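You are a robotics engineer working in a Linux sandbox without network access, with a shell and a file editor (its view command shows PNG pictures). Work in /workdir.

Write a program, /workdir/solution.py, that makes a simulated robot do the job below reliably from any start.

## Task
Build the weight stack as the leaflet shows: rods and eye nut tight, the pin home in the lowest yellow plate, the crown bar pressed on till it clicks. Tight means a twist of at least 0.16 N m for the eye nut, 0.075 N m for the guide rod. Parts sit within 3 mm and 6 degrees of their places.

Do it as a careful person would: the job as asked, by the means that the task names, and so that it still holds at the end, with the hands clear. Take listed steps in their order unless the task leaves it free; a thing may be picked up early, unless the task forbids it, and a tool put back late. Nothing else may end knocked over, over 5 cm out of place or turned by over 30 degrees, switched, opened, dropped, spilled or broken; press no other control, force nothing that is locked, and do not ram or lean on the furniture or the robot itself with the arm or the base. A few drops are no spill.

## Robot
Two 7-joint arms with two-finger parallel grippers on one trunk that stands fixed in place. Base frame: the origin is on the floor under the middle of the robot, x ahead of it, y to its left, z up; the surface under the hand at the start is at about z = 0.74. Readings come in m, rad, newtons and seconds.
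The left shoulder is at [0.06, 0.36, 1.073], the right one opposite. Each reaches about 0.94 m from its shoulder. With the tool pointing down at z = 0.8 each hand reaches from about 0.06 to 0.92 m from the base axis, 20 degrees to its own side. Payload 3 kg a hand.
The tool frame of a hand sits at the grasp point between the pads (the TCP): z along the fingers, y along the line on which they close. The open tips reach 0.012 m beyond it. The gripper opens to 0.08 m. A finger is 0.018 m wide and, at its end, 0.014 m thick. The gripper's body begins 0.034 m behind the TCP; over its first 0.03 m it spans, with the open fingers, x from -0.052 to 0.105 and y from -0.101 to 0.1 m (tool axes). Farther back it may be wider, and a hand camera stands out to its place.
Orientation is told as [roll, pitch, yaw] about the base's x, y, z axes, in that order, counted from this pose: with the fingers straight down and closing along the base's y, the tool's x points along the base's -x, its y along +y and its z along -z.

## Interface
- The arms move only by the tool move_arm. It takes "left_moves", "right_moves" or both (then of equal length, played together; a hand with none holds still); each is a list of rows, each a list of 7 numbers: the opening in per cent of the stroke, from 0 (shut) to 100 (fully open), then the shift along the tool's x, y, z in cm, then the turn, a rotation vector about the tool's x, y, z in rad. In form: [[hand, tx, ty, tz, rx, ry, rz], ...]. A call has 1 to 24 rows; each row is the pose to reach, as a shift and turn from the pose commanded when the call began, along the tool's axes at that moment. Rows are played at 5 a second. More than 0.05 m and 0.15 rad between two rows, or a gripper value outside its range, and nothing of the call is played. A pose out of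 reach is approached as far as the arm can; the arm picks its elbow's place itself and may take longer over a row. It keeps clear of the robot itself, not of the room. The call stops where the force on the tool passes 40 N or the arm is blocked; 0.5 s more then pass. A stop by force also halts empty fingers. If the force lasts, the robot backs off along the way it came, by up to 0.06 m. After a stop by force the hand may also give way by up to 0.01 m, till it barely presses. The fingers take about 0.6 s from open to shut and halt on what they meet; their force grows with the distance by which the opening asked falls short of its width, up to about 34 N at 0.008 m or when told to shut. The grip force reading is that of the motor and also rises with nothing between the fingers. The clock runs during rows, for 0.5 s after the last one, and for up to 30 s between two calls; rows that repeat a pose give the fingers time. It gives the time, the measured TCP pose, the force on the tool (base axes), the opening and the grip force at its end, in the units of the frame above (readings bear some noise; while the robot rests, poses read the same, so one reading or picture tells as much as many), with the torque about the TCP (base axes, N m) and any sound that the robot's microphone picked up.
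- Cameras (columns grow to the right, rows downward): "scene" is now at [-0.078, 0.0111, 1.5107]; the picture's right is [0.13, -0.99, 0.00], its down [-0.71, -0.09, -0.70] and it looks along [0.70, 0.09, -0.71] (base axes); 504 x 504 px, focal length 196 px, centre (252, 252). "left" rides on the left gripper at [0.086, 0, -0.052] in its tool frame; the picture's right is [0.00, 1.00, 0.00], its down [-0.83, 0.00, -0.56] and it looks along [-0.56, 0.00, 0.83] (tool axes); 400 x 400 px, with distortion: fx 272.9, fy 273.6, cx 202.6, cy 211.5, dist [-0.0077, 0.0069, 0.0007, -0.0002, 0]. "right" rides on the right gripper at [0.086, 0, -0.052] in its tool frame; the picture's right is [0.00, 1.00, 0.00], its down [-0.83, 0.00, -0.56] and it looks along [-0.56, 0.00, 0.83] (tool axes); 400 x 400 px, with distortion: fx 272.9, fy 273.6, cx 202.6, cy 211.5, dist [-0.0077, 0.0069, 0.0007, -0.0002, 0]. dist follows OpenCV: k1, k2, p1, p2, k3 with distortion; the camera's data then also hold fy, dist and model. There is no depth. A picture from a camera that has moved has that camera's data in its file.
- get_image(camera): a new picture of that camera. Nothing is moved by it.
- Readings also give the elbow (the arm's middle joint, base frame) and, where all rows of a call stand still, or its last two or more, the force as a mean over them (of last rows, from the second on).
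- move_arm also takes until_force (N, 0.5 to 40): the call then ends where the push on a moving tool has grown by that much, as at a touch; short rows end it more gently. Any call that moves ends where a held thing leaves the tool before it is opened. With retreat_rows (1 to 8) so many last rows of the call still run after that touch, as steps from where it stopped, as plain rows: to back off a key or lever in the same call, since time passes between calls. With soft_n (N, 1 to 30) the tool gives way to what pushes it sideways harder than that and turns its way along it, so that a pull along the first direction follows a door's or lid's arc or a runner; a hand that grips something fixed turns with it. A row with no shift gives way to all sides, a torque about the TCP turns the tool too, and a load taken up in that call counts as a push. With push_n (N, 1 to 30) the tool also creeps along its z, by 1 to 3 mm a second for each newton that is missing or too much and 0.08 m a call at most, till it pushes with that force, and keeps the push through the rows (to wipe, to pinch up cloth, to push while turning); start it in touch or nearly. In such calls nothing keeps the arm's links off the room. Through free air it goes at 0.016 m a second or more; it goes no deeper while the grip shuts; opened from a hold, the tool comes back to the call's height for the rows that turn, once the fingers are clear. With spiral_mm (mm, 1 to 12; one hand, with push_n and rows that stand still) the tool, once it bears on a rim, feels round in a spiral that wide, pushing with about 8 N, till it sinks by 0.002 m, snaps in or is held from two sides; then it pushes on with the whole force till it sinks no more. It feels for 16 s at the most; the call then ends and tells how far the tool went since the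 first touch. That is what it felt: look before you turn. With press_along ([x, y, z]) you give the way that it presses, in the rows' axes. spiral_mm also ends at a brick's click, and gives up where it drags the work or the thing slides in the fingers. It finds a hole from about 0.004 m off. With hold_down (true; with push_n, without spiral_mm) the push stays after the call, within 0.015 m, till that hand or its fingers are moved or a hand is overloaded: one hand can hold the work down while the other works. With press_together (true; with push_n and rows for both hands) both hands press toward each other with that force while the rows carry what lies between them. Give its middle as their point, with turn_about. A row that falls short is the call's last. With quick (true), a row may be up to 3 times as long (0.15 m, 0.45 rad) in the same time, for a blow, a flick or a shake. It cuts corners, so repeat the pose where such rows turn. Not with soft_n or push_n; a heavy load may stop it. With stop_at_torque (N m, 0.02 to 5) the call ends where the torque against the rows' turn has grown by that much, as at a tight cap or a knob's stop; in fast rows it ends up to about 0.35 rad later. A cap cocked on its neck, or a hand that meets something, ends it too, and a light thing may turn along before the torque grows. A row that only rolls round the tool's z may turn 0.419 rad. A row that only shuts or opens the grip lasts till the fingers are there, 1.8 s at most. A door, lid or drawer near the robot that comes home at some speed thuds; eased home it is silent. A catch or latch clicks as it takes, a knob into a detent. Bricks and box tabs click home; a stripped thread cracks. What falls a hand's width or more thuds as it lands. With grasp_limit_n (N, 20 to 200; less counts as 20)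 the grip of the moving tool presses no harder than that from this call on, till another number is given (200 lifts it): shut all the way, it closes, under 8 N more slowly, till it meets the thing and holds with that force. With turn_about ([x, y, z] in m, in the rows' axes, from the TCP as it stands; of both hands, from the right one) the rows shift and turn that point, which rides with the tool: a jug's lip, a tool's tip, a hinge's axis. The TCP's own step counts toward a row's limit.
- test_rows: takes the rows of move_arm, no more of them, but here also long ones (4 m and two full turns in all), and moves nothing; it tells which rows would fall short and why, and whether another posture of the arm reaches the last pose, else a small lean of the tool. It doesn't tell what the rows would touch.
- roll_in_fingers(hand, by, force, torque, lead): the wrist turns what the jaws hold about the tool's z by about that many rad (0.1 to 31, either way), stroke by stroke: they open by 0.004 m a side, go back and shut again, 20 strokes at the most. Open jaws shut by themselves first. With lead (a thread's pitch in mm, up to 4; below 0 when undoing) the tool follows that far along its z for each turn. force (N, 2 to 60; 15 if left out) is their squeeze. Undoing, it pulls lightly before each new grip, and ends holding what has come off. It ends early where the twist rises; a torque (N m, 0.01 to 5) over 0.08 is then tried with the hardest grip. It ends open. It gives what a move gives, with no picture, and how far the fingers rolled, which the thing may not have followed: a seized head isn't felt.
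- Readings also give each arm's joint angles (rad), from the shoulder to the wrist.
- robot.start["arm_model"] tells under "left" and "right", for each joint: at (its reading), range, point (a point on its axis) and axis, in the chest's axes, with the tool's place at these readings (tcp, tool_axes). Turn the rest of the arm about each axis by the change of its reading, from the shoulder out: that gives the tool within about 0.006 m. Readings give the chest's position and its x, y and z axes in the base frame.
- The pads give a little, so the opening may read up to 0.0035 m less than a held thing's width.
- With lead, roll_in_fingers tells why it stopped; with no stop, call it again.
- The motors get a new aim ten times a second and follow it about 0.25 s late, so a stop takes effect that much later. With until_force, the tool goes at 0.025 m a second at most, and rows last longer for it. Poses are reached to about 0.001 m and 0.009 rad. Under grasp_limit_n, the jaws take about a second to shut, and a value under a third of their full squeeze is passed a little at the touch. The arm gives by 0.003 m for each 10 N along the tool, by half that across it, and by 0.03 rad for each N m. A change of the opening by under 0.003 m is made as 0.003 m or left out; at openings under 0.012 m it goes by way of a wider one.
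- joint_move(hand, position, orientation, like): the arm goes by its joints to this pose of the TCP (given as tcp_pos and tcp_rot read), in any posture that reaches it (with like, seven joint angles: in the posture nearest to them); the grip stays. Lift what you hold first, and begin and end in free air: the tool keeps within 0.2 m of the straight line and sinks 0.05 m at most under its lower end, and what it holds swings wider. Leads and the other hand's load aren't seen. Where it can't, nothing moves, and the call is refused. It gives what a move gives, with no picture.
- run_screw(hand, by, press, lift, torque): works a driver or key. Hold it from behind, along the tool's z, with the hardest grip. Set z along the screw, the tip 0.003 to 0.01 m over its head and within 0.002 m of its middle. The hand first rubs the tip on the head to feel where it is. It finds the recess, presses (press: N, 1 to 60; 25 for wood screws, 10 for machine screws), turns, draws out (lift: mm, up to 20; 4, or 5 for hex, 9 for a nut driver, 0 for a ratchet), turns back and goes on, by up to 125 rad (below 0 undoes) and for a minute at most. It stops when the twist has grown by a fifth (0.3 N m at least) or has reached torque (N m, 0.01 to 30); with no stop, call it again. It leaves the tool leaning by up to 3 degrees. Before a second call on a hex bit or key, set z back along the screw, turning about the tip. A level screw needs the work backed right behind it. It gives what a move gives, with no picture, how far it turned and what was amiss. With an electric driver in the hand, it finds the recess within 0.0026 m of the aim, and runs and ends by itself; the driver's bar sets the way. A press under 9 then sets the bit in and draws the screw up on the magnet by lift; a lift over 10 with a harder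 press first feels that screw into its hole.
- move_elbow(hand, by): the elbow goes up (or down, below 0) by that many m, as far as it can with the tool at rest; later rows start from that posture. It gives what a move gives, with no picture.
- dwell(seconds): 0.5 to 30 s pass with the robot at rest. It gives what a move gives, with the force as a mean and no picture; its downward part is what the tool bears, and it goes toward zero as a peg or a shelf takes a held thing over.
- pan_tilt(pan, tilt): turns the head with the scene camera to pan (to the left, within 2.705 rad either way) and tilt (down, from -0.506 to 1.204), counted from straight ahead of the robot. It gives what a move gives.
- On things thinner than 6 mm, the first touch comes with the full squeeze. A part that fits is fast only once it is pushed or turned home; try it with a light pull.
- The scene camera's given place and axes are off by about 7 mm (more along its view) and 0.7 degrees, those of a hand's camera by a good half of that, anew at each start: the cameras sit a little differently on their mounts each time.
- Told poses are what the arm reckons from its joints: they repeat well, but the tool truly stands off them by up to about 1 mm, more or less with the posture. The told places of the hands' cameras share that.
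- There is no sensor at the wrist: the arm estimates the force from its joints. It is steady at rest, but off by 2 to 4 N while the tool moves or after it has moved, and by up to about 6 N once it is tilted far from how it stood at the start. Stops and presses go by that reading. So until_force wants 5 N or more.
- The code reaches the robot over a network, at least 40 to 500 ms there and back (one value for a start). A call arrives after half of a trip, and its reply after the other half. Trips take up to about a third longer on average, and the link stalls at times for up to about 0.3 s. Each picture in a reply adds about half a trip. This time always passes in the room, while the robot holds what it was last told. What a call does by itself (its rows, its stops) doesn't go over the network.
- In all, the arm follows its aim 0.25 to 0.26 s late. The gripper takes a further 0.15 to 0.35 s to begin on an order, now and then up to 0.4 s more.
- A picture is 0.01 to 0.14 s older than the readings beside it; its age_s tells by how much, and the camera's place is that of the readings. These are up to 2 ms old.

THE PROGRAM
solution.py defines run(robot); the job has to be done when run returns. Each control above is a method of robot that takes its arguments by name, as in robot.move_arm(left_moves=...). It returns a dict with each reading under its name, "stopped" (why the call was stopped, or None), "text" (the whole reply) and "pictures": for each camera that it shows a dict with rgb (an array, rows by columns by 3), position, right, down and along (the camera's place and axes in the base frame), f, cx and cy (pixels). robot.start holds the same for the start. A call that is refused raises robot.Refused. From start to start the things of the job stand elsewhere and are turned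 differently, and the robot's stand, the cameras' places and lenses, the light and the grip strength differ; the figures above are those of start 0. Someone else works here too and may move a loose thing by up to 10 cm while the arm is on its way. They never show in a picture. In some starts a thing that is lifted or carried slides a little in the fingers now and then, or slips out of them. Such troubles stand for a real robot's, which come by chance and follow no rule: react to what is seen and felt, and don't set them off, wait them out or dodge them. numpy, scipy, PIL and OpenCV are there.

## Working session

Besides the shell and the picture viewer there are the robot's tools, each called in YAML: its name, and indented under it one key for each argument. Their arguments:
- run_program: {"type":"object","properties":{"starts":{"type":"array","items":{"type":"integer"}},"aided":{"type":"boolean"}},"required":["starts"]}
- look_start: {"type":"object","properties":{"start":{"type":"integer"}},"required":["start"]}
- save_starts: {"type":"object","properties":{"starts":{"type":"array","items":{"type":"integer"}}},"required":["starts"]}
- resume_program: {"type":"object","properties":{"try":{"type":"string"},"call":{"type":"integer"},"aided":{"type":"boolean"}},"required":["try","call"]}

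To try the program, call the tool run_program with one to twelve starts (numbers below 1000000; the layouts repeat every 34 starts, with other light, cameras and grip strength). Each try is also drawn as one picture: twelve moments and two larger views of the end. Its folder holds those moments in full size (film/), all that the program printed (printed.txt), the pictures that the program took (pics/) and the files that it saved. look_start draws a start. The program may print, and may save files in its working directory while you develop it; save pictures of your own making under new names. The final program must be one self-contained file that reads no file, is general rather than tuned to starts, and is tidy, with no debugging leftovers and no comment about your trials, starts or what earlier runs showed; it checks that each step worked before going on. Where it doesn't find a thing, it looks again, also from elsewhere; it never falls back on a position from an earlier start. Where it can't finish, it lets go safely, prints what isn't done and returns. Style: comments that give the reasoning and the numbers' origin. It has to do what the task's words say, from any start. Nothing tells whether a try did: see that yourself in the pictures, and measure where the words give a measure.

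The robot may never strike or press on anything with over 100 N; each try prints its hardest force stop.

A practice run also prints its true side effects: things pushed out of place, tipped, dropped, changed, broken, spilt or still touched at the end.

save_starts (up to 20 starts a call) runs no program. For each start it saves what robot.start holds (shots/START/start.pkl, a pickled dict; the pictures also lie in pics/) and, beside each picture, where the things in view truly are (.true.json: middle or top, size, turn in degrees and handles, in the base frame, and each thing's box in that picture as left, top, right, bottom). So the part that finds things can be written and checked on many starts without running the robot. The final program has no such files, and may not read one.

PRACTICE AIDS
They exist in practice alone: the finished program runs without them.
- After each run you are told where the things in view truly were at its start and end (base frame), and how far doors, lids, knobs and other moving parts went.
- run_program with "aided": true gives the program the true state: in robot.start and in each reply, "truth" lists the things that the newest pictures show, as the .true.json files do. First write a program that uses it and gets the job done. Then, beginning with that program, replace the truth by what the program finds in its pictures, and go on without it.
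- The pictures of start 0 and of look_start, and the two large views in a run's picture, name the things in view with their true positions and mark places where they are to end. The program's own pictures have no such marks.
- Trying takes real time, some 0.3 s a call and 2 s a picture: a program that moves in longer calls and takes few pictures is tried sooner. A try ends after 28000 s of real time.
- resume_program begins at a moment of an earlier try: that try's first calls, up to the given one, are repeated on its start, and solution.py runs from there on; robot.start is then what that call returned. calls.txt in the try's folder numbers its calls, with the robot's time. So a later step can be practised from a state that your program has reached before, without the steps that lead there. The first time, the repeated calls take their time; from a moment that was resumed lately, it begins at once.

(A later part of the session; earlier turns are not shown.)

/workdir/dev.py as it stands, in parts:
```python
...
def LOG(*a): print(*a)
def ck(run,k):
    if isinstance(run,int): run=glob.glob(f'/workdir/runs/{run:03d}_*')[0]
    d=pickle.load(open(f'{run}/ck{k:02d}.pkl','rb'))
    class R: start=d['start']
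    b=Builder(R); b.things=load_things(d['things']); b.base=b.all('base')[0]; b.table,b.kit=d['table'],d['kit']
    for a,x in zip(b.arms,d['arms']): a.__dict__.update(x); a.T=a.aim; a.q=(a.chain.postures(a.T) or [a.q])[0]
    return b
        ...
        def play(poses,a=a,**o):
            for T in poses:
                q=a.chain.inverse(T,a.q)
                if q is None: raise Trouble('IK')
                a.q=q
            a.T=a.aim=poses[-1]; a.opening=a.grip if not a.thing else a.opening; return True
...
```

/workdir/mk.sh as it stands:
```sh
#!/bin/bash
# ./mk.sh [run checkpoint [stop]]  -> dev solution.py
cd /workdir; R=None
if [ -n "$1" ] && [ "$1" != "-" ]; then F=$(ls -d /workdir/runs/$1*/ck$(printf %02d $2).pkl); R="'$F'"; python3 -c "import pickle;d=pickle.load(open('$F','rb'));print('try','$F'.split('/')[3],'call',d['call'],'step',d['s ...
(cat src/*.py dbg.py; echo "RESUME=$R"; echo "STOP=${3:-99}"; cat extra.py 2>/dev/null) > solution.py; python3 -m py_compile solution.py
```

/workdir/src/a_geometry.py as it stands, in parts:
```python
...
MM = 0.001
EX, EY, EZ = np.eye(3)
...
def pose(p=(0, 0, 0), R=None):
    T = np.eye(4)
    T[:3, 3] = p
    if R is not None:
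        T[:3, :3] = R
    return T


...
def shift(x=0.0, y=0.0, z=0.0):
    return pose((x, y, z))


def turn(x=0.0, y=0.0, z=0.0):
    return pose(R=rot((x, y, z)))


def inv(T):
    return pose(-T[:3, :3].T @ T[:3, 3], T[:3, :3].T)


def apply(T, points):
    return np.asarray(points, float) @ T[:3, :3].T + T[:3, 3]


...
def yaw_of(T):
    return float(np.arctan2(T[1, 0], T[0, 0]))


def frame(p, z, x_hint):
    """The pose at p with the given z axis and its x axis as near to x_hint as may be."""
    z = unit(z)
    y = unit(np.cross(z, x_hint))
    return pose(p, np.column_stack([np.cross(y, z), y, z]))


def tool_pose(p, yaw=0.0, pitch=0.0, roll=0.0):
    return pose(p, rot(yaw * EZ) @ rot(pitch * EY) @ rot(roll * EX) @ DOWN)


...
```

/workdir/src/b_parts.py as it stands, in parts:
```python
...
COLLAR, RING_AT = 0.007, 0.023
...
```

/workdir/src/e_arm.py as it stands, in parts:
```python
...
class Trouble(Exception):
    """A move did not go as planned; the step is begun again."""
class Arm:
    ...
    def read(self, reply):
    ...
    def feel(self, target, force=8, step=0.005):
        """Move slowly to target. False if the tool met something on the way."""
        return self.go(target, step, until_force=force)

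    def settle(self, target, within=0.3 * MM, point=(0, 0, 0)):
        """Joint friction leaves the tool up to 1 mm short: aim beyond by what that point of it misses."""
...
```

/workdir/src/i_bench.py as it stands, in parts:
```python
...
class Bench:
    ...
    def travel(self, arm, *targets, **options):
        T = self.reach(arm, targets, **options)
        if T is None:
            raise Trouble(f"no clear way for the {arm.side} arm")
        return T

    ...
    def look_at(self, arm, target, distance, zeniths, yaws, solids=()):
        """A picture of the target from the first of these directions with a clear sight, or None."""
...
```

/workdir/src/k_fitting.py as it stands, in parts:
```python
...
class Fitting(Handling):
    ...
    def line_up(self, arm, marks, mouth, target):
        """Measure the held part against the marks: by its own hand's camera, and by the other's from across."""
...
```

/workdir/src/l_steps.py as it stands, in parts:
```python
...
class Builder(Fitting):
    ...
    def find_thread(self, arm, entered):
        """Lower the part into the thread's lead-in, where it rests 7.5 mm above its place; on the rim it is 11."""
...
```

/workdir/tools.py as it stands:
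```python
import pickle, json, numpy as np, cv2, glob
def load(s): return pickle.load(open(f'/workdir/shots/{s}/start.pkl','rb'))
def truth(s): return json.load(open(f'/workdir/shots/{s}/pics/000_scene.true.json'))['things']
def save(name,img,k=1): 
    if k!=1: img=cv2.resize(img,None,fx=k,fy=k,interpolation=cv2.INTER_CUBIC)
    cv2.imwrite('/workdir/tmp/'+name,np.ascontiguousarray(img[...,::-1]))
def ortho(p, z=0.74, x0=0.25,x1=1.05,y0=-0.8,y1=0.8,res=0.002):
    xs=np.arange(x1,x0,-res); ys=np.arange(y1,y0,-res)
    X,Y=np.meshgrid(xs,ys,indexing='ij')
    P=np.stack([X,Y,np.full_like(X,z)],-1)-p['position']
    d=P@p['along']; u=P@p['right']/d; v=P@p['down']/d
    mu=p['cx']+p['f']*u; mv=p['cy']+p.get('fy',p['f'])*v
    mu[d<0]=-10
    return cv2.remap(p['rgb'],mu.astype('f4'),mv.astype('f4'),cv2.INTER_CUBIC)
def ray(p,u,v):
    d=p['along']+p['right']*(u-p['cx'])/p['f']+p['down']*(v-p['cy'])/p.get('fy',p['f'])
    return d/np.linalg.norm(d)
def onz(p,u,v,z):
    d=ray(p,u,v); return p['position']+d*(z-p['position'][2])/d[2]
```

```bash
cd /workdir && cat src/k_fitting.py src/l_steps.py
```

```text
# ----------------------------------------------------------------------------------------------
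# Lining a held part up with its place, and seeing whether it got there
# ----------------------------------------------------------------------------------------------
class Fitting(Handling):
    def built(self, *kinds):
        return [t for t in self.things if t.built and (not kinds or t.kind in kinds)]

    def anchor(self, views, marks, near, hidden_by=()):
        """Move the views together so that they show the marks just where these are known to be.

        What is then measured in them is relative to the marks, and free of the arm's own error.
        """
        pivot = pose(near)
        group = Group(*[(t.part, inv(pivot) @ t.T) for t in marks])
        solids = solids_of(t for t in self.built() if all(t.T is not m.T for m in marks)) + list(hidden_by)
        f = close_fit(group, pivot, views, [0.002] * 3 + [0.002, 0.002, 0.01], 0.003, solids)
        LOG("anchor", f.share, f.count, (f.T[:3, 3] - near) * 1000, rotvec(f.T), f.spread[:3] * 1000)
        if f.share < 0.5:
            raise Trouble("the stack is not seen where it stood")
        for view in views:
            view.cam, view.tool = pivot @ inv(f.T) @ view.cam, pivot @ inv(f.T) @ view.tool

    def regard(self, arm, views):
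        """Measure how the part sits in the hand. Between the pads it can slide and swing."""
        thing, G = arm.thing, arm.T
        in_hand, solids = Group((thing.part, arm.held)), solids_of(self.built())
        solids += [s.moved(G) for s in finger_solids(arm.opening)]
        slid = search(in_hand, G, views[0], {0: span(0.008, MM), 2: span(0.008, MM), 4: span(0.15, 0.03)}, solids)[0]
        f = max((close_fit(in_hand, P, views, (0.003, 0.001, 0.003, 0.01, 0.05, 0.01), 0.002, solids) for P in (G, slid)),
                key=lambda f: f.share)
        LOG("regard", thing.kind, f.share, f.count, (inv(G) @ f.T)[:3, 3] * 1000, rotvec(inv(G) @ f.T), f.spread[:3] * 1000, f.spread[3:])
        if f.share < 0.4:
            raise Trouble(f"the {thing.kind} is not seen in the hand")
        arm.held = inv(G) @ f.T @ arm.held

    def line_up(self, arm, marks, mouth, target):
        """Measure the held part against the marks: by its own hand's camera, and by the other's from across."""
        helper, hand = self.other(arm), arm.solids()
        load, views = [s.moved(arm.T) for s in arm.load], [arm.look()]
        self.anchor(views, marks, mouth, load)
        yaws = sorted(helper.sign * (0.8 - 0.2 * np.arange(14)), key=lambda a: abs(np.cos(a - yaw_of(arm.T))))
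        view = self.look_at(helper, target, 0.22, (1.0, 1.2, 0.8), yaws, hand)
        if view:
            self.anchor([view], marks, mouth, hand + load)
            views.insert(0, view)
        self.regard(arm, views)
        self.park(helper)

    def sink(self, arm, G, way=-EZ, force=6):
        """Move the held part along `way` until the tool is as far as G. At a rim, feel round for the hole."""
        for _ in range(3):
            if arm.feel(pose(way * ((G[:3, 3] - arm.aim[:3, 3]) @ way)) @ arm.aim, force, 0.003):
                return
            if (G[:3, 3] - arm.T[:3, 3]) @ way < MM:
                return
            LOG("caught", arm.thing.kind, arm.T[:3, 3] - G[:3, 3], arm.force)
            arm.play([arm.aim] * 2, push_n=7, spiral_mm=3, press_along=[float(v) for v in way @ arm.aim[:3, :3]])
        raise Trouble(f"the {arm.thing.kind} does not find its hole")

    def sits(self, thing, goal, views):
        """Whether the pictures show the part at its place, within 2.5 mm and 3 degrees."""
        marks = [self.base] + self.built("rod")
        self.anchor(views, marks, goal[:3, 3], thing.at(goal).solids())
        f = close_fit(thing.part, goal, views, [0.002] * 3 + [0.03] * 3, 0.002, solids_of(self.built()))
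        off = inv(goal) @ f.T
        LOG("sits", thing.kind, f.share, f.count, off[:3, 3] * 1000, rotvec(off), f.spread[:3] * 1000)
        return f.share > 0.5 and norm(off[:3, 3]) < 2.5 * MM

    def inspect(self, arm, goal):
        """A picture of that place in the stack from the front."""
        self.park(self.other(arm))
        height = goal[2, 3] - self.base.p[2]
        view = self.look_at(arm, goal[:3, 3] - 0.35 * height * EZ, 0.17 + 0.5 * height, (1.0, 0.8, 0.6),
                            arm.sign * np.array([-0.3, 0, -0.6, 0.3]))
        if view is None:
            raise Trouble("no clear view of the stack")
        return view
# ----------------------------------------------------------------------------------------------
# The leaflet's steps
# ----------------------------------------------------------------------------------------------
class Builder(Fitting):
    def take_from_fixture(self, kind):
        """Draw a rod out of its holder, or the head plate out of its stand."""
        thing = min(self.loose(kind), key=lambda t: norm(t.p - self.base.p))
        if kind == "rod":
            # 24 mm down the hand's body still clears the top of the other rod.
            at, openings, lift = thing.p - 0.024 * EZ, (0.035,), 0.075
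        else:
            at, openings, lift = thing.p + 0.004 * EZ, (0.05,), 0.15
        yaw = yaw_of(thing.T)
        grip = plan_grip(self.arms, [Grip(tool_pose(at, yaw + a), openings, 0, True) for a in (0, np.pi)], self.around())
        if grip is None:
            raise Hopeless(f"the {kind} cannot be reached")
        arm = grip.arm
        self.park(self.other(arm))
        arm.grip, views = grip.opening, []
        for y in (-0.04, 0.04):
            self.travel(arm, shift(z=0.07) @ grip.T @ shift(y=y))
            views.append(arm.look())
        fixture = self.all("holder" if kind == "rod" else "stand")[0]
        together = [fixture] + self.loose(kind)
        f = close_fit(Group(*[(t.part, inv(fixture.T) @ t.T) for t in together]), fixture.T, views, ON_TABLE, 0.003)
        own = close_fit(thing.part, f.T @ inv(fixture.T) @ thing.T, views, [0.002] * 3 + [0.01, 0.01, 0.05], 0.002, fixture.solids())
        LOG("fixture", kind, f.share, own.share, (own.T[:3, 3] - thing.p) * 1000, rotvec(inv(thing.T) @ own.T))
        if own.share < 0.45:
            raise Trouble(f"the {kind} is not seen where it stood")
        G, thing.T = pose(at + own.T[:3, 3] - thing.p, rot(wrap(yaw_of(own.T) - yaw) * EZ) @ grip.T[:3, :3]), own.T
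        arm.settle(shift(z=HOVER) @ G, 0.5 * MM)
        arm.way_out = [arm.aim]
        if not arm.feel(shift(z=-HOVER) @ arm.aim, 9):
            raise Trouble(f"the fingers met something beside the {kind}")
        arm.take(thing)
        self.check_hold(arm)
        arm.way_out = [shift(z=lift) @ arm.aim]
        arm.leave()
        self.check_hold(arm)
        return arm

    def find_thread(self, arm, entered):
        """Lower the part into the thread's lead-in, where it rests 7.5 mm above its place; on the rim it is 11."""
        for _ in range(3):
            arm.feel(shift(z=-0.010) @ arm.aim, 5, 0.002)
            LOG("touch", arm.thing.kind, ((arm.T @ arm.held)[:3, 3] - entered[:3, 3]) * 1000, arm.force)
            if (arm.T @ arm.held)[2, 3] < entered[2, 3]:
                return
            arm.play([arm.aim] * 2, push_n=6, spiral_mm=3)
        raise Trouble(f"the {arm.thing.kind} does not find its thread")

    def screw_in_rod(self, arm, goal):
        rod, marks = arm.thing, [self.base] + self.built("rod")
        foot = apply(goal, -(ROD_LENGTH - 0.011) * EZ)  # the mouth of the hole

        def upright(height):
            """The tool's pose with the rod upright and its end so high over the mouth."""
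            P = arm.aim @ arm.held
            return frame(foot + (ROD_LENGTH + height) * EZ, EZ, P[:3, 0]) @ inv(arm.held)

        self.travel(arm, *[pose(foot + (ROD_LENGTH + 0.015) * EZ - R @ arm.held[:3, 3], R)
                      for R in (rot(a * EZ) @ DOWN for a in (0, 0.5, -0.5))])
        arm.way_out = [arm.aim]
        arm.settle(upright(0.006), MM)
        self.line_up(arm, marks, foot, foot + 0.04 * EZ)
        arm.settle(upright(0.002), point=apply(arm.held, -ROD_LENGTH * EZ))
        self.find_thread(arm, shift(z=0.0093) @ goal)
        arm.thing, rod.T = None, goal
        # 0.12 N m is half as much again as the task asks. The thread's pitch is 1.25 mm.
        for _ in range(4):
            arm.read(self.robot.roll_in_fingers(hand=arm.side, by=31, force=25, torque=0.12, lead=1.25))
            arm.aim, arm.grip = arm.T, arm.opening
            if "rose to the torque" in arm.text:
                break
        else:
            raise Trouble("the rod does not come tight")
        arm.jaws(0.035)
        arm.way_out = [shift(z=0.06) @ arm.aim]
        arm.leave()

    def thread(self, arm, goal, entry, depth):
        """Set the held part over the rods, `entry` above its place, and lead it down by `depth`."""
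        thing, rods = arm.thing, self.built("rod")
        spins = np.arange(16) * np.pi / 8 if thing.part is BUFFER else (0, np.pi)
        places = [shift(z=entry) @ goal @ turn(z=a) for a in spins]
        bare = Space(arm, self.around(), arm.opening + 0.014)
        # The camera goes to the arm's own side, which leaves the other side to the other hand.
        for P in sorted(places, key=lambda P: -arm.sign * (P @ inv(arm.held))[1, 0]):
            G = P @ inv(arm.held)
            if bare.hand(shift(z=-depth) @ G) >= -0.003 and self.reach(arm, [shift(z=0.055) @ G @ shift(y=0.04)]) is not None:
                break
        else:
            raise Trouble(f"no way to bring the {thing.kind} over the rods")
        arm.play([arm.aim])
        views = [arm.look()]
        hidden = [s.moved(arm.T) for s in arm.load]
        arm.go(shift(z=0.055) @ G @ shift(y=-0.04), hold=2)
        self.check_hold(arm)
        views.append(arm.look())
        self.anchor(views, [Thing("rod", ROD_TOP, t.T) for t in rods], np.append(goal[:2, 3], rods[0].p[2]),
                    hidden + [s.moved(arm.T) for s in arm.load])
        self.regard(arm, views[1:])
        G = P @ inv(arm.held)
        arm.go(shift(z=0.02) @ G, 0.02, hold=0)
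        arm.way_out = [arm.aim]
        arm.settle(G, point=apply(arm.held, -0.131 * EZ * (thing.part is HEAD)))
        return shift(z=-depth) @ G

    def hand_down(self, arm, goal):
        """The hand from above cannot follow a plate down the rods, so the other takes it by its end."""
        helper, thing = self.other(arm), arm.thing
        P, outward = arm.T @ arm.held, goal[:3, 0] * np.sign(goal[1, 0]) * helper.sign
        helper.grip = 0.05
        space = Space(helper, self.around() + [arm.without_load()], helper.grip)
        for lean in (0.26, 0.17, 0.08):
            G = frame(P[:3, 3] + 0.058 * outward + 0.004 * EZ, -np.cos(lean) * outward - np.sin(lean) * EZ, EZ)
            if space.hand(G) >= -0.003 and self.reach(helper, [pose(0.07 * outward) @ G]) is not None:
                break
        else:
            raise Trouble(f"the {helper.side} hand cannot get at the {thing.kind}")
        helper.way_out = [helper.aim]
        helper.go(G, 0.015)
        helper.jaws(0)
        LOG("helper grip", helper.opening, helper.squeeze, helper.force)
        arm.release(0.05)
        arm.way_out = [shift(z=0.08) @ arm.aim]
        arm.leave()
        # Down to 3 mm over its place, or as far as the table lets the hand go.
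        space, q, drop = Space(helper, self.around(thing), 0.05), helper.q, 0
        while drop < P[2, 3] - goal[2, 3] - 0.0045:
            q = helper.chain.inverse(shift(z=-drop - 0.003) @ G, q)
            if q is None or space.clearance(q) < -0.002:
                break
            drop += 0.003
        helper.way_out = []
        try:
            helper.feel(shift(z=-drop) @ helper.aim, 14)
            LOG("lowered", helper.T[2, 3] - 0.004 - goal[2, 3], helper.force)
        finally:
            helper.jaws(0.05)
            helper.by(0.07 * outward + 0.02 * EZ, hold=1)
        thing.T = goal
        return helper.look()

    def put_on_buffer(self, arm, goal):
        # Released 11 mm down the rod's shaft, it slides the rest of the way.
        top = apply(self.base.T, ROD_PLACES[0][:3, 3])[2]
        self.sink(arm, self.thread(arm, goal, top + 0.011 - goal[2, 3], 0.041))
        thing = arm.thing
        arm.release(0.04)
        thing.T = goal
        arm.way_out = [shift(z=0.07) @ arm.aim]
        arm.leave()

    def put_on_plate(self, arm, goal):
        top = apply(self.base.T, ROD_PLACES[0][:3, 3])[2]
        self.sink(arm, self.thread(arm, goal, top + 0.010 - goal[2, 3], 0.041))
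        return self.hand_down(arm, goal)

    def put_on_head(self, arm, goal):
        # The stem's end, 131 mm down, enters the stack before the plate meets the rods.
        self.sink(arm, self.thread(arm, goal, 0.127, 0.067))
        return self.hand_down(arm, goal)

    def put_in_pin(self, arm, goal):
        pin, way = arm.thing, goal[:3, 0]
        hole, plates = apply(goal, 0.011 * EX), self.built("red", "yellow")[-5:]

        def out_by(length):
            return pose(-length * way) @ goal @ inv(arm.held)

        self.travel(arm, out_by(0.06))
        arm.way_out = [arm.aim]
        arm.settle(out_by(0.046), MM)
        own = arm.look()
        self.anchor([own], plates, hole, pin.at(arm.T @ arm.held).solids())
        self.regard(arm, [own])
        arm.settle(out_by(0.042), point=apply(arm.held, PIN_TIP * EX))
        # The hand's body lets the 40 mm shaft go in by 16 mm. For the rest it leans back further.
        self.sink(arm, out_by(0.024), way)
        arm.release(0.034)
        mouth = pose(hole, goal[:3, :3])
        hanging = Group((PIN, shift(x=-0.011 - 0.024)))
        view = arm.look()
        self.anchor([view], plates, hole, pin.solids())
        f = close_fit(hanging, search(hanging, mouth, view, {4: span(0.2, 0.02), 5: span(0.1, 0.02)})[0], [view],
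                      (0.001, 0, 0, 0, 0.1, 0.1), 0.001)
        LOG("hanging", f.share, (f.T[:3, 3] - hole) * 1000, rotvec(inv(mouth) @ f.T))
        if f.share < 0.5:
            raise Trouble("the pin did not stay in its hole")
        pin.T = f.T @ shift(x=-0.011 - 0.024)
        arm.go(tool_pose(apply(pin.T, -0.007 * EX), yaw_of(goal), -0.72 + rotvec(inv(mouth) @ f.T)[1]), 0.01, hold=2)
        arm.take(pin)
        self.check_hold(arm)
        arm.settle(out_by(0.024))
        for force in (8, 16, 24, 32):
            done = arm.feel(pose(way * ((out_by(-0.004)[:3, 3] - arm.aim[:3, 3]) @ way)) @ arm.aim, force, 0.002)
            LOG("pin push", (arm.T[:3, 3] - out_by(0)[:3, 3]) * 1000, arm.force, done)
            if "click" in arm.text or done:
                break
        arm.release(0.034)
        pin.T = goal
        arm.way_out = [pose(0.02 * EZ - 0.05 * way) @ arm.aim]
        arm.leave()

    def pass_nut(self, arm):
        """A lying nut is taken by its collar; turned upright, the other hand can take it by the ring."""
        helper, nut = self.other(arm), arm.thing
        self.park(helper)
        helper.grip = 0.018
        ring_top = shift(z=RING_AT + 0.0175)
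        places = [flat(self.base.p[0] - back, y, 1.0, yaw) for back in (0.1, 0.18) for y in (0, arm.sign * -0.1)
                  for yaw in np.arange(16) * np.pi / 8]
        for P in sorted(places, key=lambda P: (P @ inv(arm.held))[:3, 2] @ (-0.5, arm.sign, 0)):
            if self.reach(arm, [P @ inv(arm.held)], twists=(0, 1.5, -1.5)) is not None:
                break
        else:
            raise Trouble("no room to pass the nut over")
        self.check_hold(arm)
        nut.T = arm.T @ arm.held
        G = self.travel(helper, *[shift(z=0.035) @ nut.T @ ring_top @ pose(R=rot(a * EZ) @ DOWN) for a in (0, np.pi)])
        on_nut = inv(nut.T) @ shift(z=-0.035) @ G
        view = helper.look()
        f = close_fit(NUT, nut.T, [view], [0.002] * 3 + [0.1, 0.03, 0.03], 0.003, arm.solids())
        LOG("pass", f.share, (f.T[:3, 3] - nut.p) * 1000, rotvec(inv(nut.T) @ f.T))
        nut.T = f.T
        helper.settle(f.T @ shift(z=0.025) @ on_nut)
        helper.way_out = [helper.aim]
        if not helper.feel(f.T @ shift(z=-0.025) @ inv(f.T) @ helper.aim, 7):
            raise Trouble("the fingers met the nut's ring")
        helper.take(nut)
        self.check_hold(helper)
        arm.thing = None
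        arm.jaws(0.034)
        arm.go(arm.aim @ shift(z=-0.06), 0.02)
        helper.leave()
        self.park(arm)
        nut.resting = flat(0, 0, TABLE) @ NUT_RESTS[0]
        return helper

    def start_nut(self, arm, goal):
        """Set the nut on the stud, and turn it until the thread holds it."""
        nut, marks = arm.thing, self.built("head", "rod")
        # Tightening runs joint 7 down: wound up first, it can make most of a turn in one stroke.
        spins = [shift(z=0.012) @ goal @ turn(z=a) for a in np.arange(24) * np.pi / 12]
        wound = [(q[6], k) for k, P in enumerate(spins) for q in arm.chain.postures(P @ inv(arm.held))]
        P = spins[max(w for w in wound if w[0] < arm.chain.high[6] - 0.3)[1]]
        self.travel(arm, shift(z=0.05) @ P @ inv(arm.held))
        arm.way_out = [arm.aim]
        arm.settle(shift(z=0.005) @ P @ inv(arm.held), MM)
        self.line_up(arm, marks, P[:3, 3], P[:3, 3])
        arm.settle(shift(z=0.002) @ P @ inv(arm.held), point=apply(arm.held, -COLLAR * EZ))
        self.find_thread(arm, shift(z=0.0095) @ goal)
        axis = pose(arm.held[:3, 3])
        arm.play([arm.aim @ axis @ turn(z=a) @ inv(axis) for a in np.linspace(0, 4.6, 24)], push_n=5)
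        LOG("nut turned", ((arm.T @ arm.held)[:3, 3] - goal[:3, 3]) * 1000, arm.force, arm.torque, arm.q)
        if arm.feel(shift(z=0.004) @ arm.aim, 5, 0.001):
            raise Trouble("the nut's thread has not caught")

    def screw_on_nut(self, arm, goal):
        if arm.opening > 0.012:
            arm = self.pass_nut(arm)
        self.start_nut(arm, goal)
        nut = arm.thing
        # So high the hand's body clears the rods by 3.5 mm, and the pads still reach the ring's top.
        centre = np.append(apply(arm.T, arm.held[0, 3] * EX)[:2], self.built("rod")[0].p[2] - 0.0305)
        arm.thing, nut.T = None, goal
        for _ in range(16):
            arm.jaws(0.016)
            above = pose(centre + 0.014 * EZ, frame(centre, -EZ, arm.T[:3, 0])[:3, :3])
            back = [above @ turn(z=-a) for a in np.linspace(0, np.pi, 9)] * (arm.q[6] < arm.chain.low[6] + np.pi + 0.2)
            arm.play(back or [above])
            arm.way_out = [arm.aim]
            arm.go(shift(z=-0.014) @ arm.aim, 0.005)
            arm.jaws(0)
            LOG("ring", arm.opening, arm.force, arm.torque, (arm.T[:3, 3] - centre) * 1000, arm.q[6])
            q = arm.q[6]
            free = arm.play([arm.aim @ shift(z=0.0002 * a) @ turn(z=a) for a in np.linspace(0, np.pi, 25)[1:]], stop_at_torque=0.22)
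            LOG("stroke", q - arm.q[6], arm.opening, arm.force, arm.torque)
            if not free:
                break
        for _ in range(2):
            q = arm.q[6]
            free = arm.play([arm.aim @ turn(z=a) for a in np.linspace(0, 0.5, 17)[1:]], stop_at_torque=0.22)
            LOG("again", free, q - arm.q[6], arm.opening, arm.force, arm.torque)
        arm.jaws(0.016)
        arm.way_out = [shift(z=0.06) @ arm.aim]
        arm.leave()
        nut.T = flat(*goal[:3, 3], yaw_of(arm.T))

    def press_on_crown(self, arm, goal):
        G = self.thread(arm, goal, 0.015, 0.015)
        for force in (6, 14, 22, 30, 37):
            done = arm.feel(shift(z=G[2, 3] - 0.012 - arm.aim[2, 3]) @ arm.aim, force, 0.0015)
            LOG("crown push", (arm.T[:3, 3] - G[:3, 3]) * 1000, arm.force, done)
            if "click" in arm.text or done:
                break
        thing = arm.thing
        arm.release(0.05)
        thing.T = goal
        arm.way_out = [shift(z=0.05) @ arm.aim]
        arm.leave()

    def recover(self):
        """After trouble: get the hands clear, and find again what they have lost."""
        lost = []
        for arm in self.arms:
            if arm.thing:
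                arm.play([arm.aim])
                try:
                    self.check_hold(arm)
                except Trouble:
                    lost.append(arm.thing)
                    arm.release(arm.opening + 0.012)
            arm.leave()
        for arm in self.arms:
            if arm.thing and arm.thing.kind in KINDS:
                self.put_aside(arm)
        return lost

    def step(self, kind, place, method):
        goal = self.base.T @ place
        for _ in range(5):
            try:
                arm = next((a for a in self.arms if a.thing), None)
                arm = arm or (self.fetch(kind) if kind in KINDS else self.take_from_fixture(kind))
                thing = arm.thing
                view = method(arm, goal)
                if view and self.sits(thing, thing.T, [view]) or self.sits(thing, thing.T, [self.inspect(arm, goal)]):
                    thing.built = True
                    return
                raise Hopeless(f"the {kind} does not sit")
            except Trouble as trouble:
                print(f"{kind}: {trouble}")
                for thing in self.recover():
                    if thing.kind not in KINDS:
                        raise Hopeless(f"lost the {thing.kind}")
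                    self.seek(thing)
        raise Hopeless(f"the {kind} could not be put in its place")

    def plan(self):
        steps = [("rod", T, self.screw_in_rod) for T in ROD_PLACES]
        steps += [("buffer", T, self.put_on_buffer) for T in LOW_BUFFERS]
        steps += [(colour, T, self.put_on_plate) for colour, T in zip(COLOURS, PLATE_PLACES)]
        steps += [("head", HEAD_PLACE, self.put_on_head), ("pin", PIN_PLACE, self.put_in_pin),
                  ("nut", NUT_PLACE, self.screw_on_nut)]
        steps += [("buffer", T, self.put_on_buffer) for T in HIGH_BUFFERS]
        return steps + [("crown", CROWN_PLACE, self.press_on_crown)]

    def prepare(self):
        for _ in range(5):
            try:
                return self.clear_site()
            except Trouble as trouble:
                print(f"clearing the site: {trouble}")
                for thing in self.recover():
                    self.seek(thing)
```

```bash
cd /workdir && python3 - <<'E'
import re
p='src/l_steps.py'; s=open(p).read()
a=s.index("        # Tightening runs joint 7 down: wound up first"); b=s.index("    def screw_on_nut")
s=s[:a]+'''        G = tool_pose(goal[:3, 3], yaw_of(self.base.T) + np.pi / 2)
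        P = frame(goal[:3, 3], EZ, (G @ arm.held)[:3, 0])
        self.travel(arm, shift(z=0.06) @ P @ inv(arm.held))
        arm.way_out = [arm.aim]
        arm.settle(shift(z=0.017) @ P @ inv(arm.held), MM)
        self.line_up(arm, marks, shift(z=0.012)[:3, 3] + P[:3, 3], shift(z=0.012)[:3, 3] + P[:3, 3])
        P = frame(goal[:3, 3], EZ, (arm.T @ arm.held)[:3, 0])
        arm.settle(shift(z=0.014) @ P @ inv(arm.held), point=apply(arm.held, -COLLAR * EZ))
        self.find_thread(arm, shift(z=0.0095) @ goal)
        axis = pose(arm.held[:3, 3])
        room = min(np.pi, arm.q[6] - arm.chain.low[6] - 0.25)  # tightening runs joint 7 down
        arm.play([arm.aim @ axis @ turn(z=a) @ inv(axis) for a in np.linspace(0, room, 24)], push_n=4)
        LOG("nut turned", ((arm.T @ arm.held)[:3, 3] - goal[:3, 3]) * 1000, arm.force, arm.torque, arm.q)
        if arm.feel(shift(z=0.004) @ arm.aim, 5, 0.001):
            raise Trouble("the nut's thread has not caught")
        LOG("pulled", ((arm.T @ arm.held)[:3, 3] - goal[:3, 3]) * 1000, arm.force, arm.torque, arm.q)

'''+s[b:]
open(p,'w').write(s)
p='src/k_fitting.py'; s=open(p).read()
s=s.replace('''        yaws = sorted(helper.sign * (0.8 - 0.2 * np.arange(14)), key=lambda a: abs(np.cos(a - yaw_of(arm.T))))
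        view = self.look_at(helper, target, 0.22, (1.0, 1.2, 0.8), yaws, hand)
''','''        view = self.look_at(helper, target, distance, zeniths, -helper.sign * np.array([1.2, 1.0, 1.9, 0.8, 1.4]), hand)
''').replace("def line_up(self, arm, marks, mouth, target):","def line_up(self, arm, marks, mouth, target, distance, zeniths):")
open(p,'w').write(s)
p='src/l_steps.py'; s=open(p).read()
s=s.replace("self.line_up(arm, marks, foot, foot + 0.04 * EZ)","self.line_up(arm, marks, foot, foot + 0.04 * EZ, 0.22, (1.0, 0.8))")
s=s.replace("self.line_up(arm, marks, shift(z=0.012)[:3, 3] + P[:3, 3], shift(z=0.012)[:3, 3] + P[:3, 3])","self.line_up(arm, marks, P[:3, 3] + 0.012 * EZ, P[:3, 3] + 0.012 * EZ, 0.25, (1.25, 1.05))")
open(p,'w').write(s)
E
cat dev.py sim.py show.py; python3 - <<'E'
exec(open('/workdir/dev.py').read())
b=ck('026_start1',17)
print(b if not isinstance(b,tuple) else b)
E
```

```text
import glob,pickle,json,sys,time
for _f in sorted(glob.glob('/workdir/src/*.py')): exec(compile(open(_f).read(),_f,'exec'))
from tools import load,truth,save
np.set_printoptions(precision=4,suppress=True,linewidth=170)
def draw(view,items,k=3,crop=None,solids=()):
    im=cv2.resize(view.rgb,None,fx=k,fy=k,interpolation=cv2.INTER_CUBIC); al=[]
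    for part,T in items:
        e=visible_edges(part,T,view,solids)
        if not len(e): continue
        uv=view.project(apply(T,e[:,:3])); al.append(uv)
        for u in (uv+.5)*k-.5: cv2.circle(im,(int(u[0]*16),int(u[1]*16)),16,(255,0,255),-1,cv2.LINE_AA,4)
    if crop and al:
        uv=np.vstack(al); c=(uv.min(0)+uv.max(0))/2*k; h=max(np.ptp(uv,axis=0).max()*k/2+12*k,20*k)
        M=np.array([[crop/2/h,0,crop/2-c[0]*crop/2/h],[0,crop/2/h,crop/2-c[1]*crop/2/h]])
        im=cv2.warpAffine(im,M,(crop,crop),flags=cv2.INTER_LINEAR)
    elif crop: im=cv2.resize(im,(crop,crop))
    return np.ascontiguousarray(im[::-1,::-1])
def grid(ims,cols):
    ims=list(ims)
    while len(ims)%cols: ims.append(ims[0]*0)
    return np.vstack([np.hstack(ims[i:i+cols]) for i in range(0,len(ims),cols)])
def metric(view,o,u,v,hu,hv,px=480):
    """picture of the plane through o spanned by u (right), v (up), with 5 mm ticks"""
    res=2*max(hu,hv)/px
    a=np.arange(px)*res-max(hu,hv); U,V=np.meshgrid(a,-a)
    uv=view.project(np.array(o)+U[...,None]*u+V[...,None]*v).astype('f4')
    im=cv2.remap(view.rgb,uv[...,0],uv[...,1],cv2.INTER_CUBIC)
    for i in range(-20,21):
        for j in range(-20,21):
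            cv2.circle(im,(int(px/2+i*.005/res),int(px/2+j*.005/res)),2 if i%2==0 and j%2==0 else 1,(0,255,255) if i and j else (255,0,255),-1)
    return im
def axial(view,o,z,h,px=480):
    z=unit(z); u=unit(np.cross(z,view.eye-np.array(o))); return metric(view,o,u,z,h,h,px)
def rview(run,k):
    if isinstance(run,int): run=glob.glob(f'/workdir/runs/{run:03d}_*')[0]
    d=pickle.load(open(f'{run}/v{k:03d}.pkl','rb')); v=View.__new__(View); v.__dict__.update(d); v.img=cv2.GaussianBlur(v.rgb.astype(np.float32),(0,0),0.6); return v
def survey(s):
    d=pickle.load(open(sorted(glob.glob(f'/workdir/runs/*_start{s}/survey.pkl'))[-1],'rb')); V=[]
    for tag,side,p,o in d['views']:
        p=dict(p); p['rgb']=cv2.imdecode(p['rgb'],1); v=View(p,o,np.zeros(3),np.eye(4)); v.tag,v.side=tag,side; V.append(v)
    return V,d['truth'],d['start']
def calibrated(s):
    V,tr,st=survey(s); cal=pickle.load(open('/workdir/tmp/cal.pkl','rb'))[s]
    for side in('left','right'):
        w=wood_tint([v for v in V[:16] if v.side==side])
        for v in V:
            if v.side==side: v.wood=w; v.cam=v.told@cal[side][0]
    return V,tr,st,cal
def tr_of(tr,k): return [x for x in tr if {'pin':'selector','nut':'eye nut','head':'head pl'}.get(k,k+' stack' if k in('red','yellow','green') else k) in x['name']]
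SURVEYS=(0,3,5,9,12,13,17,22,24,30,31,32)
_d=open('/workdir/dbg.py').read()
exec(_d[_d.index('PARTS=dict'):_d.index('def checkpoint')])
def LOG(*a): print(*a)
def ck(run,k):
    if isinstance(run,int): run=glob.glob(f'/workdir/runs/{run:03d}_*')[0]
    d=pickle.load(open(f'{run}/ck{k:02d}.pkl','rb'))
    class R: start=d['start']
    b=Builder(R); b.things=load_things(d['things']); b.base=b.all('base')[0]; b.table,b.kit=d['table'],d['kit']
    for a,x in zip(b.arms,d['arms']): a.__dict__.update(x); a.T=a.aim; a.q=(a.chain.postures(a.T) or [a.q])[0]
    return b
def held_of(v): return Thing(v.kind,PARTS[v.kind],v.T@v.held)
def dry(b):
    """arms that only pretend to move"""
    for a in b.arms:
        def play(poses,a=a,**o):
            for T in poses:
                q=a.chain.inverse(T,a.q)
                if q is None: raise Trouble('IK')
                a.q=q
            a.T=a.aim=poses[-1]; a.opening=a.grip if not a.thing else a.opening; return True
        a.play=play; a.look=lambda a=a: a.T@MOUNT
    return b
exec(open('/workdir/dev.py').read())
class FakeArm:
    def __init__(s,st,side):
        s.side=side; s.sign=1 if side=='left' else -1; s.chain=Chain(st,side); s.opening=s.grip=.08; s.load=[]
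        s.q=s.chain.postures(tool_pose((.38,s.sign*.42,1.08)))[0]; s.T=s.chain.forward(s.q)[0]
def layout(s):
    st=load(s); T=[]
    for c in('scene','left','right'): T+=json.load(open(f'/workdir/shots/{s}/pics/000_{c}.true.json'))['things']
    T=list({(x['name'],tuple(x['centre'])):x for x in T}.values()); h=np.array(tr_of(T,'head')[0]['centre']); b=h+(-.135,.355,0)
    W0,tb=pickle.load(open('/workdir/tmp/w0.pkl','rb')); d=shift(b[0]-.61,b[1]-.11)
    P=dict(base=BASE,head=HEAD,stand=STAND,holder=HOLDER,rod=ROD)
    W=[Thing(k,P.get(k) or Clutter([Solid(*x) for x in so]),d@t) for k,t,so in W0 if k not in KINDS]
    if s in SURVEYS: W+=[Thing(k,KINDS[k].part,t) for k,t,so in pickle.load(open(f'/workdir/tmp/w{s}.pkl','rb'))[0] if k in KINDS]
    else:
        for k in('red','yellow','green','buffer','pin'):
            for x in tr_of(T,k):
                t=flat(*x['centre'],np.radians(x['yaw']))
                if k=='pin': t=t@turn(z=np.pi/2)@shift(x=-.02)
                W.append(Thing(k,KINDS[k].part,t))
    return [FakeArm(st,'left'),FakeArm(st,'right')],W,np.array(tb)+np.repeat(d[:2,3],2)
def plan_view(W,k=1,mark=()):
    im=np.zeros((310*k,510*k,3),'u1')
    col=dict(red=(255,60,60),yellow=(255,255,0),green=(0,255,0),clutter=(255,0,255),nut=(0,255,255),pin=(80,80,255))
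    for t in W:
        for so in t.solids():
            c=(apply(so.T,CORNERS*so.half)[:,:2]-AREA[::2])/CELL*k; h=cv2.convexHull(c[:,::-1].round().astype('i4'))
            cv2.polylines(im,[h],True,col.get(t.kind,(255,160,0)),1)
            if t in mark: cv2.fillConvexPoly(im,h,(255,255,255))
    return np.ascontiguousarray(im[::-1,::-1])
exec(open('/workdir/dev.py').read())
run=int(sys.argv[1]); cols=int(sys.argv[2]); k=float(sys.argv[3]); ims=[]
for a in sys.argv[4:]:
    for i in (range(int(a.split('-')[0]),int(a.split('-')[1])+1) if '-' in a else [int(a)]):
        try: v=rview(run,i)
        except FileNotFoundError: continue
        im=cv2.resize(np.ascontiguousarray(v.rgb[::-1,::-1]),None,fx=k,fy=k,interpolation=cv2.INTER_CUBIC if k>=1 else cv2.INTER_AREA); cv2.putText(im,f'{i}{v.side[0]}',(3,16),0,.6,(255,0,0),2); ims.append(im)
save('a.png',grid(ims,cols))Traceback (most recent call last):
  File "<stdin>", line 2, in <module>
  File "<string>", line 56, in ck
FileNotFoundError: [Errno 2] No such file or directory: '026_start1/ck17.pkl'
```

```bash
cd /workdir && cat extra.py 2>/dev/null; ./mk.sh 026_start1 17; tail -60 runs/027_start1/log.txt | cut -c1-260
```

```text
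try 026_start1 call 658 step 15
[806 1984s v24] nut touch [ 0.  -0.5 14.9] [2.4 1.6 0.5] [-0.4  1.1  1.5  1.8 -1.2  1.3 -2.6]
[808 1987s v25]    !! move_arm left hand out of reach, approached as far as the arm can: row 6 (row 6: joint 7 at its end (1 is at the shoulder); short by 0.001 m and 0.105 rad) | stops so far: 1, the hardest at 65 N
[809 1988s v25] hold nut left 0.0062 30
[814 2009s v25]    !! move_arm stops so far: 1, the hardest at 65 N | stopped in row 9 (left hand): touch
[814 2009s v25] put aside nut [0.455 0.051 0.745] -3.941e-18 0.005446
[823 2025s v28] confirm nut 0.5286883 [-7.5 -1.2  1. ]
[832 2051s v31] confirm nut 0.4828114 [-0.043 -0.492 -0.334]
[840 2074s v34] confirm nut 0.54205096 [-0.236  0.351  0.18 ]
[843 2081s v34] hold nut left 0.0065 29.9
[844 2083s v34] hold nut left 0.0065 29.9
[848 2095s v35] anchor 0.7584 149 [ 1.235 -0.339  0.496] [-0.004  -0.0041 -0.0024] [0.073  0.0508 0.0972]
[848 2095s v35] regard nut 0.6452 31 [-1.9  1.   0.3] [-0.0059 -0.036  -0.0007] [1.297 0.239 1.136] [0.006  0.0161 0.0089]
[853 2103s v35]    !! move_arm stops so far: 1, the hardest at 65 N | stopped in row 5 (left hand): touch
[853 2103s v35] nut touch [0.1 0.5 9.7] [0.6 1.1 1.6] [-0.3  0.7  1.1  1.8 -0.8  1.1 -2.8]
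[855 2106s v36]    !! move_arm left hand out of reach, approached as far as the arm can: row 6 (row 6: joint 7 at its end (1 is at the shoulder); short by 0.0 m and 0.105 rad) | stops so far: 1, the hardest at 65 N
[856 2107s v36] hold nut left 0.0065 30.1
[861 2125s v36] put aside nut [0.455 0.051 0.746] -1.147e-19 -0.001246
[870 2144s v39] confirm nut 0.54558283 [-3.4 -0.8 -0.3]
[879 2170s v42] confirm nut 0.51603055 [ 0.338 -0.261  0.373]
[888 2198s v45] confirm nut 0.5424722 [-0.251  0.311 -0.041]
[892 2207s v45] hold nut left 0.0065 30.2
[893 2208s v45] hold nut left 0.0065 30
[898 2222s v46] anchor 0.7654 162 [ 1.453 -0.216  0.6  ] [-0.0038 -0.0036 -0.0024] [0.0749 0.0538 0.0948]
[898 2222s v46] regard nut 0.5862 29 [-1.299  0.755 -0.308] [-0.0017 -0.0352 -0.0014] [1.293 0.235 1.19 ] [0.0068 0.0164 0.0089]
[901 2228s v46] nut touch [0.2 0.1 6.6] [-0.1  0.9  0.1] [-0.4  1.1  1.5  1.8 -1.2  1.4 -2.6]
[903 2230s v47]    !! move_arm left hand out of reach, approached as far as the arm can: row 6 (row 6: joint 7 at its end (1 is at the shoulder); short by 0.0 m and 0.122 rad) | stops so far: 1, the hardest at 65 N
[904 2231s v47] hold nut left 0.0062 29.5
[905 2233s v47]    !! move_arm stops so far: 1, the hardest at 65 N | stopped in row 6 (left hand): the held thing left the tool; the commanded pose is now the measured one
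[905 2233s v47] Traceback (most recent call last):
  File "solution.py", line 2170, in step
    view = method(arm, goal)
  File "solution.py", line 2128, in screw_on_nut
    arm.play([start @ pose(axis) @ turn(z=a) @ pose(-axis) for a in np.linspace(0, 4.8, 25)[1:]], push_n=5)
    ~~~~~~~~^^^^^^^^^^^^^^^^^^^^^^^^^^^^^^^^^^^^^^^^^^^^^^^^^^^^^^^^^^^^^^^^^^^^^^^^^^^^^^^^^^^^^^^^^^^^^^^
  File "solution.py", line 782, in play
    raise Trouble(f"{self.side} arm: {stopped or 'a pose was out of reach'}")
<run_path>.Trouble: left arm: a pose was out of reach

During handling of the above exception, another exception occurred:

Traceback (most recent call last):
  File "solution.py", line 2261, in run
    if k>=k0 and k<STOP: LOG('--- step',k,s[0]); b.step(*s); checkpoint(b,k+1)
                                                 ~~~~~~^^^^
  File "solution.py", line 2177, in step
    for thing in self.recover():
                 ~~~~~~~~~~~~^^
  File "solution.py", line 2157, in recover
    arm.leave()
    ~~~~~~~~~^^
  File "solution.py", line 823, in leave
    self.go(self.way_out.pop(), 0.02, hold=0)
    ~~~~~~~^^^^^^^^^^^^^^^^^^^^^^^^^^^^^^^^^^
  File "solution.py", line 788, in go
    return self.play(ramp(self.aim, target, step) + [target] * hold, **options)
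           ~~~~~~~~~^^^^^^^^^^^^^^^^^^^^^^^^^^^^^^^^^^^^^^^^^^^^^^^^^^^^^^^^^^^
  File "solution.py", line 782, in play
    raise Trouble(f"{self.side} arm: {stopped or 'a pose was out of reach'}")
<run_path>.Trouble: left arm: stopped in row 6 (left hand): the held thing left the tool; the commanded pose is now the measured one
```

resume_program:
  try: "026_start1"
  call: 658

```text
start 1: the program ran to its end; ended at 1892 s after 106 calls; force stops 0; side effects: none; picture: runs/028_start1/film.png
truly, at the start (base frame, m): red stack plate middle [0.575, 0.129, 0.746], turned -7.0 degrees; red stack plate middle [0.498, -0.26, 0.746], turned -11.0 degrees; red stack plate middle [0.593, 0.407, 0.746], turned 27.0 degrees; red stack plate middle [0.688, -0.234, 0.746], turned -95.0 degrees; yellow stack plate middle [0.503, -0.183, 0.746], turned -4.0 degrees; yellow stack plate middle [0.481, 0.206, 0.746], turned -15.0 degrees; yellow stack plate middle [0.5, -0.416, 0.746], turned 177.0 degrees; green stack plate middle [0.42, 0.303, 0.746], turned 165.0 degrees; green stack plate middle [0.561, -0.345, 0.746], turned 9.0 degrees; green stack plate middle [0.679, 0.172, 0.746], turned -91.0 degrees; head plate middle [0.695, -0.395, 0.82], turned -90.0 degrees; selector pin middle [0.68, -0.003, 0.751], turned -91.0 degrees; rubber buffer middle [0.748, 0.162, 0.747], turned 122.0 degrees; rubber buffer middle [0.407, 0.06, 0.747], turned 146.0 degrees; rubber buffer middle [0.774, -0.297, 0.747], turned 146.0 degrees; rubber buffer middle [0.687, -0.115, 0.747], turned -137.0 degrees
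truly, at the end (base frame, m): red stack plate middle [0.56, -0.04, 0.778], turned 90.0 degrees; red stack plate middle [0.56, -0.039, 0.79], turned -90.0 degrees; red stack plate middle [0.561, -0.039, 0.814], turned -90.0 degrees; red stack plate middle [0.56, -0.04, 0.802], turned 90.0 degrees; yellow stack plate middle [0.56, -0.04, 0.826], turned -90.0 degrees; yellow stack plate middle [0.56, -0.039, 0.838], turned 90.0 degrees; yellow stack plate middle [0.56, -0.04, 0.85], turned 90.0 degrees; green stack plate middle [0.56, -0.04, 0.886], turned -90.0 degrees; green stack plate middle [0.56, -0.04, 0.874], turned 90.0 degrees; green stack plate middle [0.56, -0.04, 0.862], turned 90.0 degrees; head plate middle [0.56, -0.04, 0.842], turned -90.0 degrees; selector pin middle [0.551, -0.04, 0.825], turned 91.0 degrees; rubber buffer middle [0.748, 0.162, 0.747], turned 122.0 degrees; rubber buffer middle [0.774, -0.297, 0.747], turned 146.0 degrees; rubber buffer middle [0.56, -0.085, 0.765], turned -48.0 degrees; eye nut middle [0.56, -0.04, 0.936], turned -180.0 degrees
pin: the stack is not seen where it stood
FAILED TypeError("can't multiply sequence by non-int of type 'numpy.bool'")
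```

```bash
cd /workdir && cat runs/028_start1/log.txt | cut -c1-240
```

```text
[658 0s v-1] --- step 15 pin
[662 1682s v0] confirm pin 0.8333 [ 0.314 -0.726  0.   ]
[667 1692s v0] hold pin right 0.0195 29.8
[668 1693s v0] hold pin right 0.0195 30.2
[674 1705s v1] anchor 0.3913 46 [0.589 0.361 0.314] [0.0001 0.0002 0.005 ] [0.304 0.145 0.096]
[675 1706s v1] hold pin right 0.0195 30.4
[678 1712s v1] put aside pin [0.455 0.101 0.75 ] -1.037e-16 0.002401
[683 1725s v2] confirm pin 0.8077 [0.7 4.4 0. ]
[686 1735s v3] confirm pin 0.8519 [-0.1625 -0.0722  0.    ]
[691 1744s v3] hold pin right 0.0195 29.9
[692 1746s v3] hold pin right 0.0195 29.5
[696 1750s v4] anchor 0.5 50 [0.237 0.375 0.047] [0.0004 0.0002 0.0034] [0.2971 0.117  0.0899]
[696 1750s v4] regard pin 1 20 [ 1.221 -0.031 -0.661] [-0.0004  0.01   -0.0013] [0.637 0.086 0.628] [0.0096 0.0188 0.0064]
[703 1761s v5] anchor 0.5595 84 [ 0.616  0.821 -0.246] [ 0.0002  0.0005 -0.0006] [0.2158 0.0986 0.0592]
[703 1761s v5] hanging 0.6957 [-0.876 -0.019 -0.141] [-0.0007 -0.1408  0.0259]
[705 1765s v5] hold pin right 0.0195 30.5
[710 1775s v5]    !! move_arm stopped in row 15 (right hand): touch
[710 1775s v5] pin push [-0.819 -0.52  -0.06 ] [-2.9 -3.3  2. ] False
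[711 1776s v5] pin push [-0.319 -0.42  -0.06 ] [-15.9  -7.9   3.5] True
[715 1783s v6] anchor 0.8136 118 [ 0.049 -0.405 -0.135] [-0.0013 -0.0001  0.0029] [0.1475 0.078  0.1677]
[715 1783s v6] sits pin 1 26 [ 0.04   1.01  -0.997] [ 0.      0.0038 -0.0174] [1.    0.362 0.638]
[717 1785s v6] === checkpoint 18 call 717 cpu 4 q3 -0.159 -0.859
[717 1785s v6] --- step 16 nut
[725 1804s v9] confirm nut 0.5497422 [ 0.368 -0.705  0.446]
[730 1814s v9] hold nut right 0.02 30.1
[731 1815s v9] hold nut right 0.02 29.9
[733 1824s v9] hold nut right 0.02 29.7
[736 1832s v10] pass 0.5636 [ 2.4 -0.5  0.1] [-0.0231 -0.0069  0.0242]
[742 1841s v10] hold nut left 0.0065 30.1
[752 1865s v11] anchor 0.6829 164 [ 0.219 -0.098 -0.386] [-0.0004 -0.001   0.0013] [0.0645 0.0393 0.0931]
[754 1870s v12] anchor 0.8158 152 [ 0.718  0.115 -1.148] [-0.0004 -0.004  -0.0041] [0.154 0.352 0.17 ]
[754 1870s v12] regard nut 0.7571 70 [ 1.7 -1.1 -1.9] [-0.013  -0.0211 -0.0077] [0.2503 0.1971 0.1544] [0.0056 0.0078 0.0087]
[760 1882s v12]    !! move_arm stopped in row 5 (left hand): touch
[760 1882s v12] touch nut [-0.288 -0.694 -1.065] [2.5 1.4 1.2]
[762 1889s v12] nut turned [ 1.  -0.5  7.8] [14.9  3.   1.9] [-0.33 -0.23  0.06] [ 0.5  0.4  0.1  1.8 -0.   0.9 -2.4]
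[763 1891s v12]    !! move_arm stopped in row 5 (left hand): touch
[763 1891s v12] pulled [ 1.2 -0.5  7.8] [2.7 1.9 0.9] [-0.33 -0.09  0.16] [ 0.5  0.4  0.2  1.8 -0.   0.9 -2.4]
[764 1892s v12] Traceback (most recent call last):
  File "solution.py", line 2287, in run
    if k>=k0 and k<STOP: LOG('--- step',k,s[0]); b.step(*s); checkpoint(b,k+1)
                                                 ~~~~~~^^^^
  File "solution.py", line 2195, in step
    view = method(arm, goal)
  File "solution.py", line 2138, in screw_on_nut
    back = [above @ turn(z=-a) for a in np.linspace(0, np.pi, 9)] * (arm.q[6] < arm.chain.low[6] + np.pi + 0.2)
           ~~~~~~~~~~~~~~~~~~~~~~~~~~~~~~~~~~~~~~~~~~~~~~~~~~~~~~~^~~~~~~~~~~~~~~~~~~~~~~~~~~~~~~~~~~~~~~~~~~~~
TypeError: can't multiply sequence by non-int of type 'numpy.bool'
```

```bash
cd /workdir && python3 - <<'E'
p='src/l_steps.py'; s=open(p).read()
s=s.replace('''            back = [above @ turn(z=-a) for a in np.linspace(0, np.pi, 9)] * (arm.q[6] < arm.chain.low[6] + np.pi + 0.2)
            arm.play(back or [above])
''','''            arm.play([above @ turn(z=-a) for a in np.linspace(0, np.pi, 9)])
''')
open(p,'w').write(s)
E
python3 show.py 28 4 1 1 4 5 6 10 11 12
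```

```text
(no output)
```

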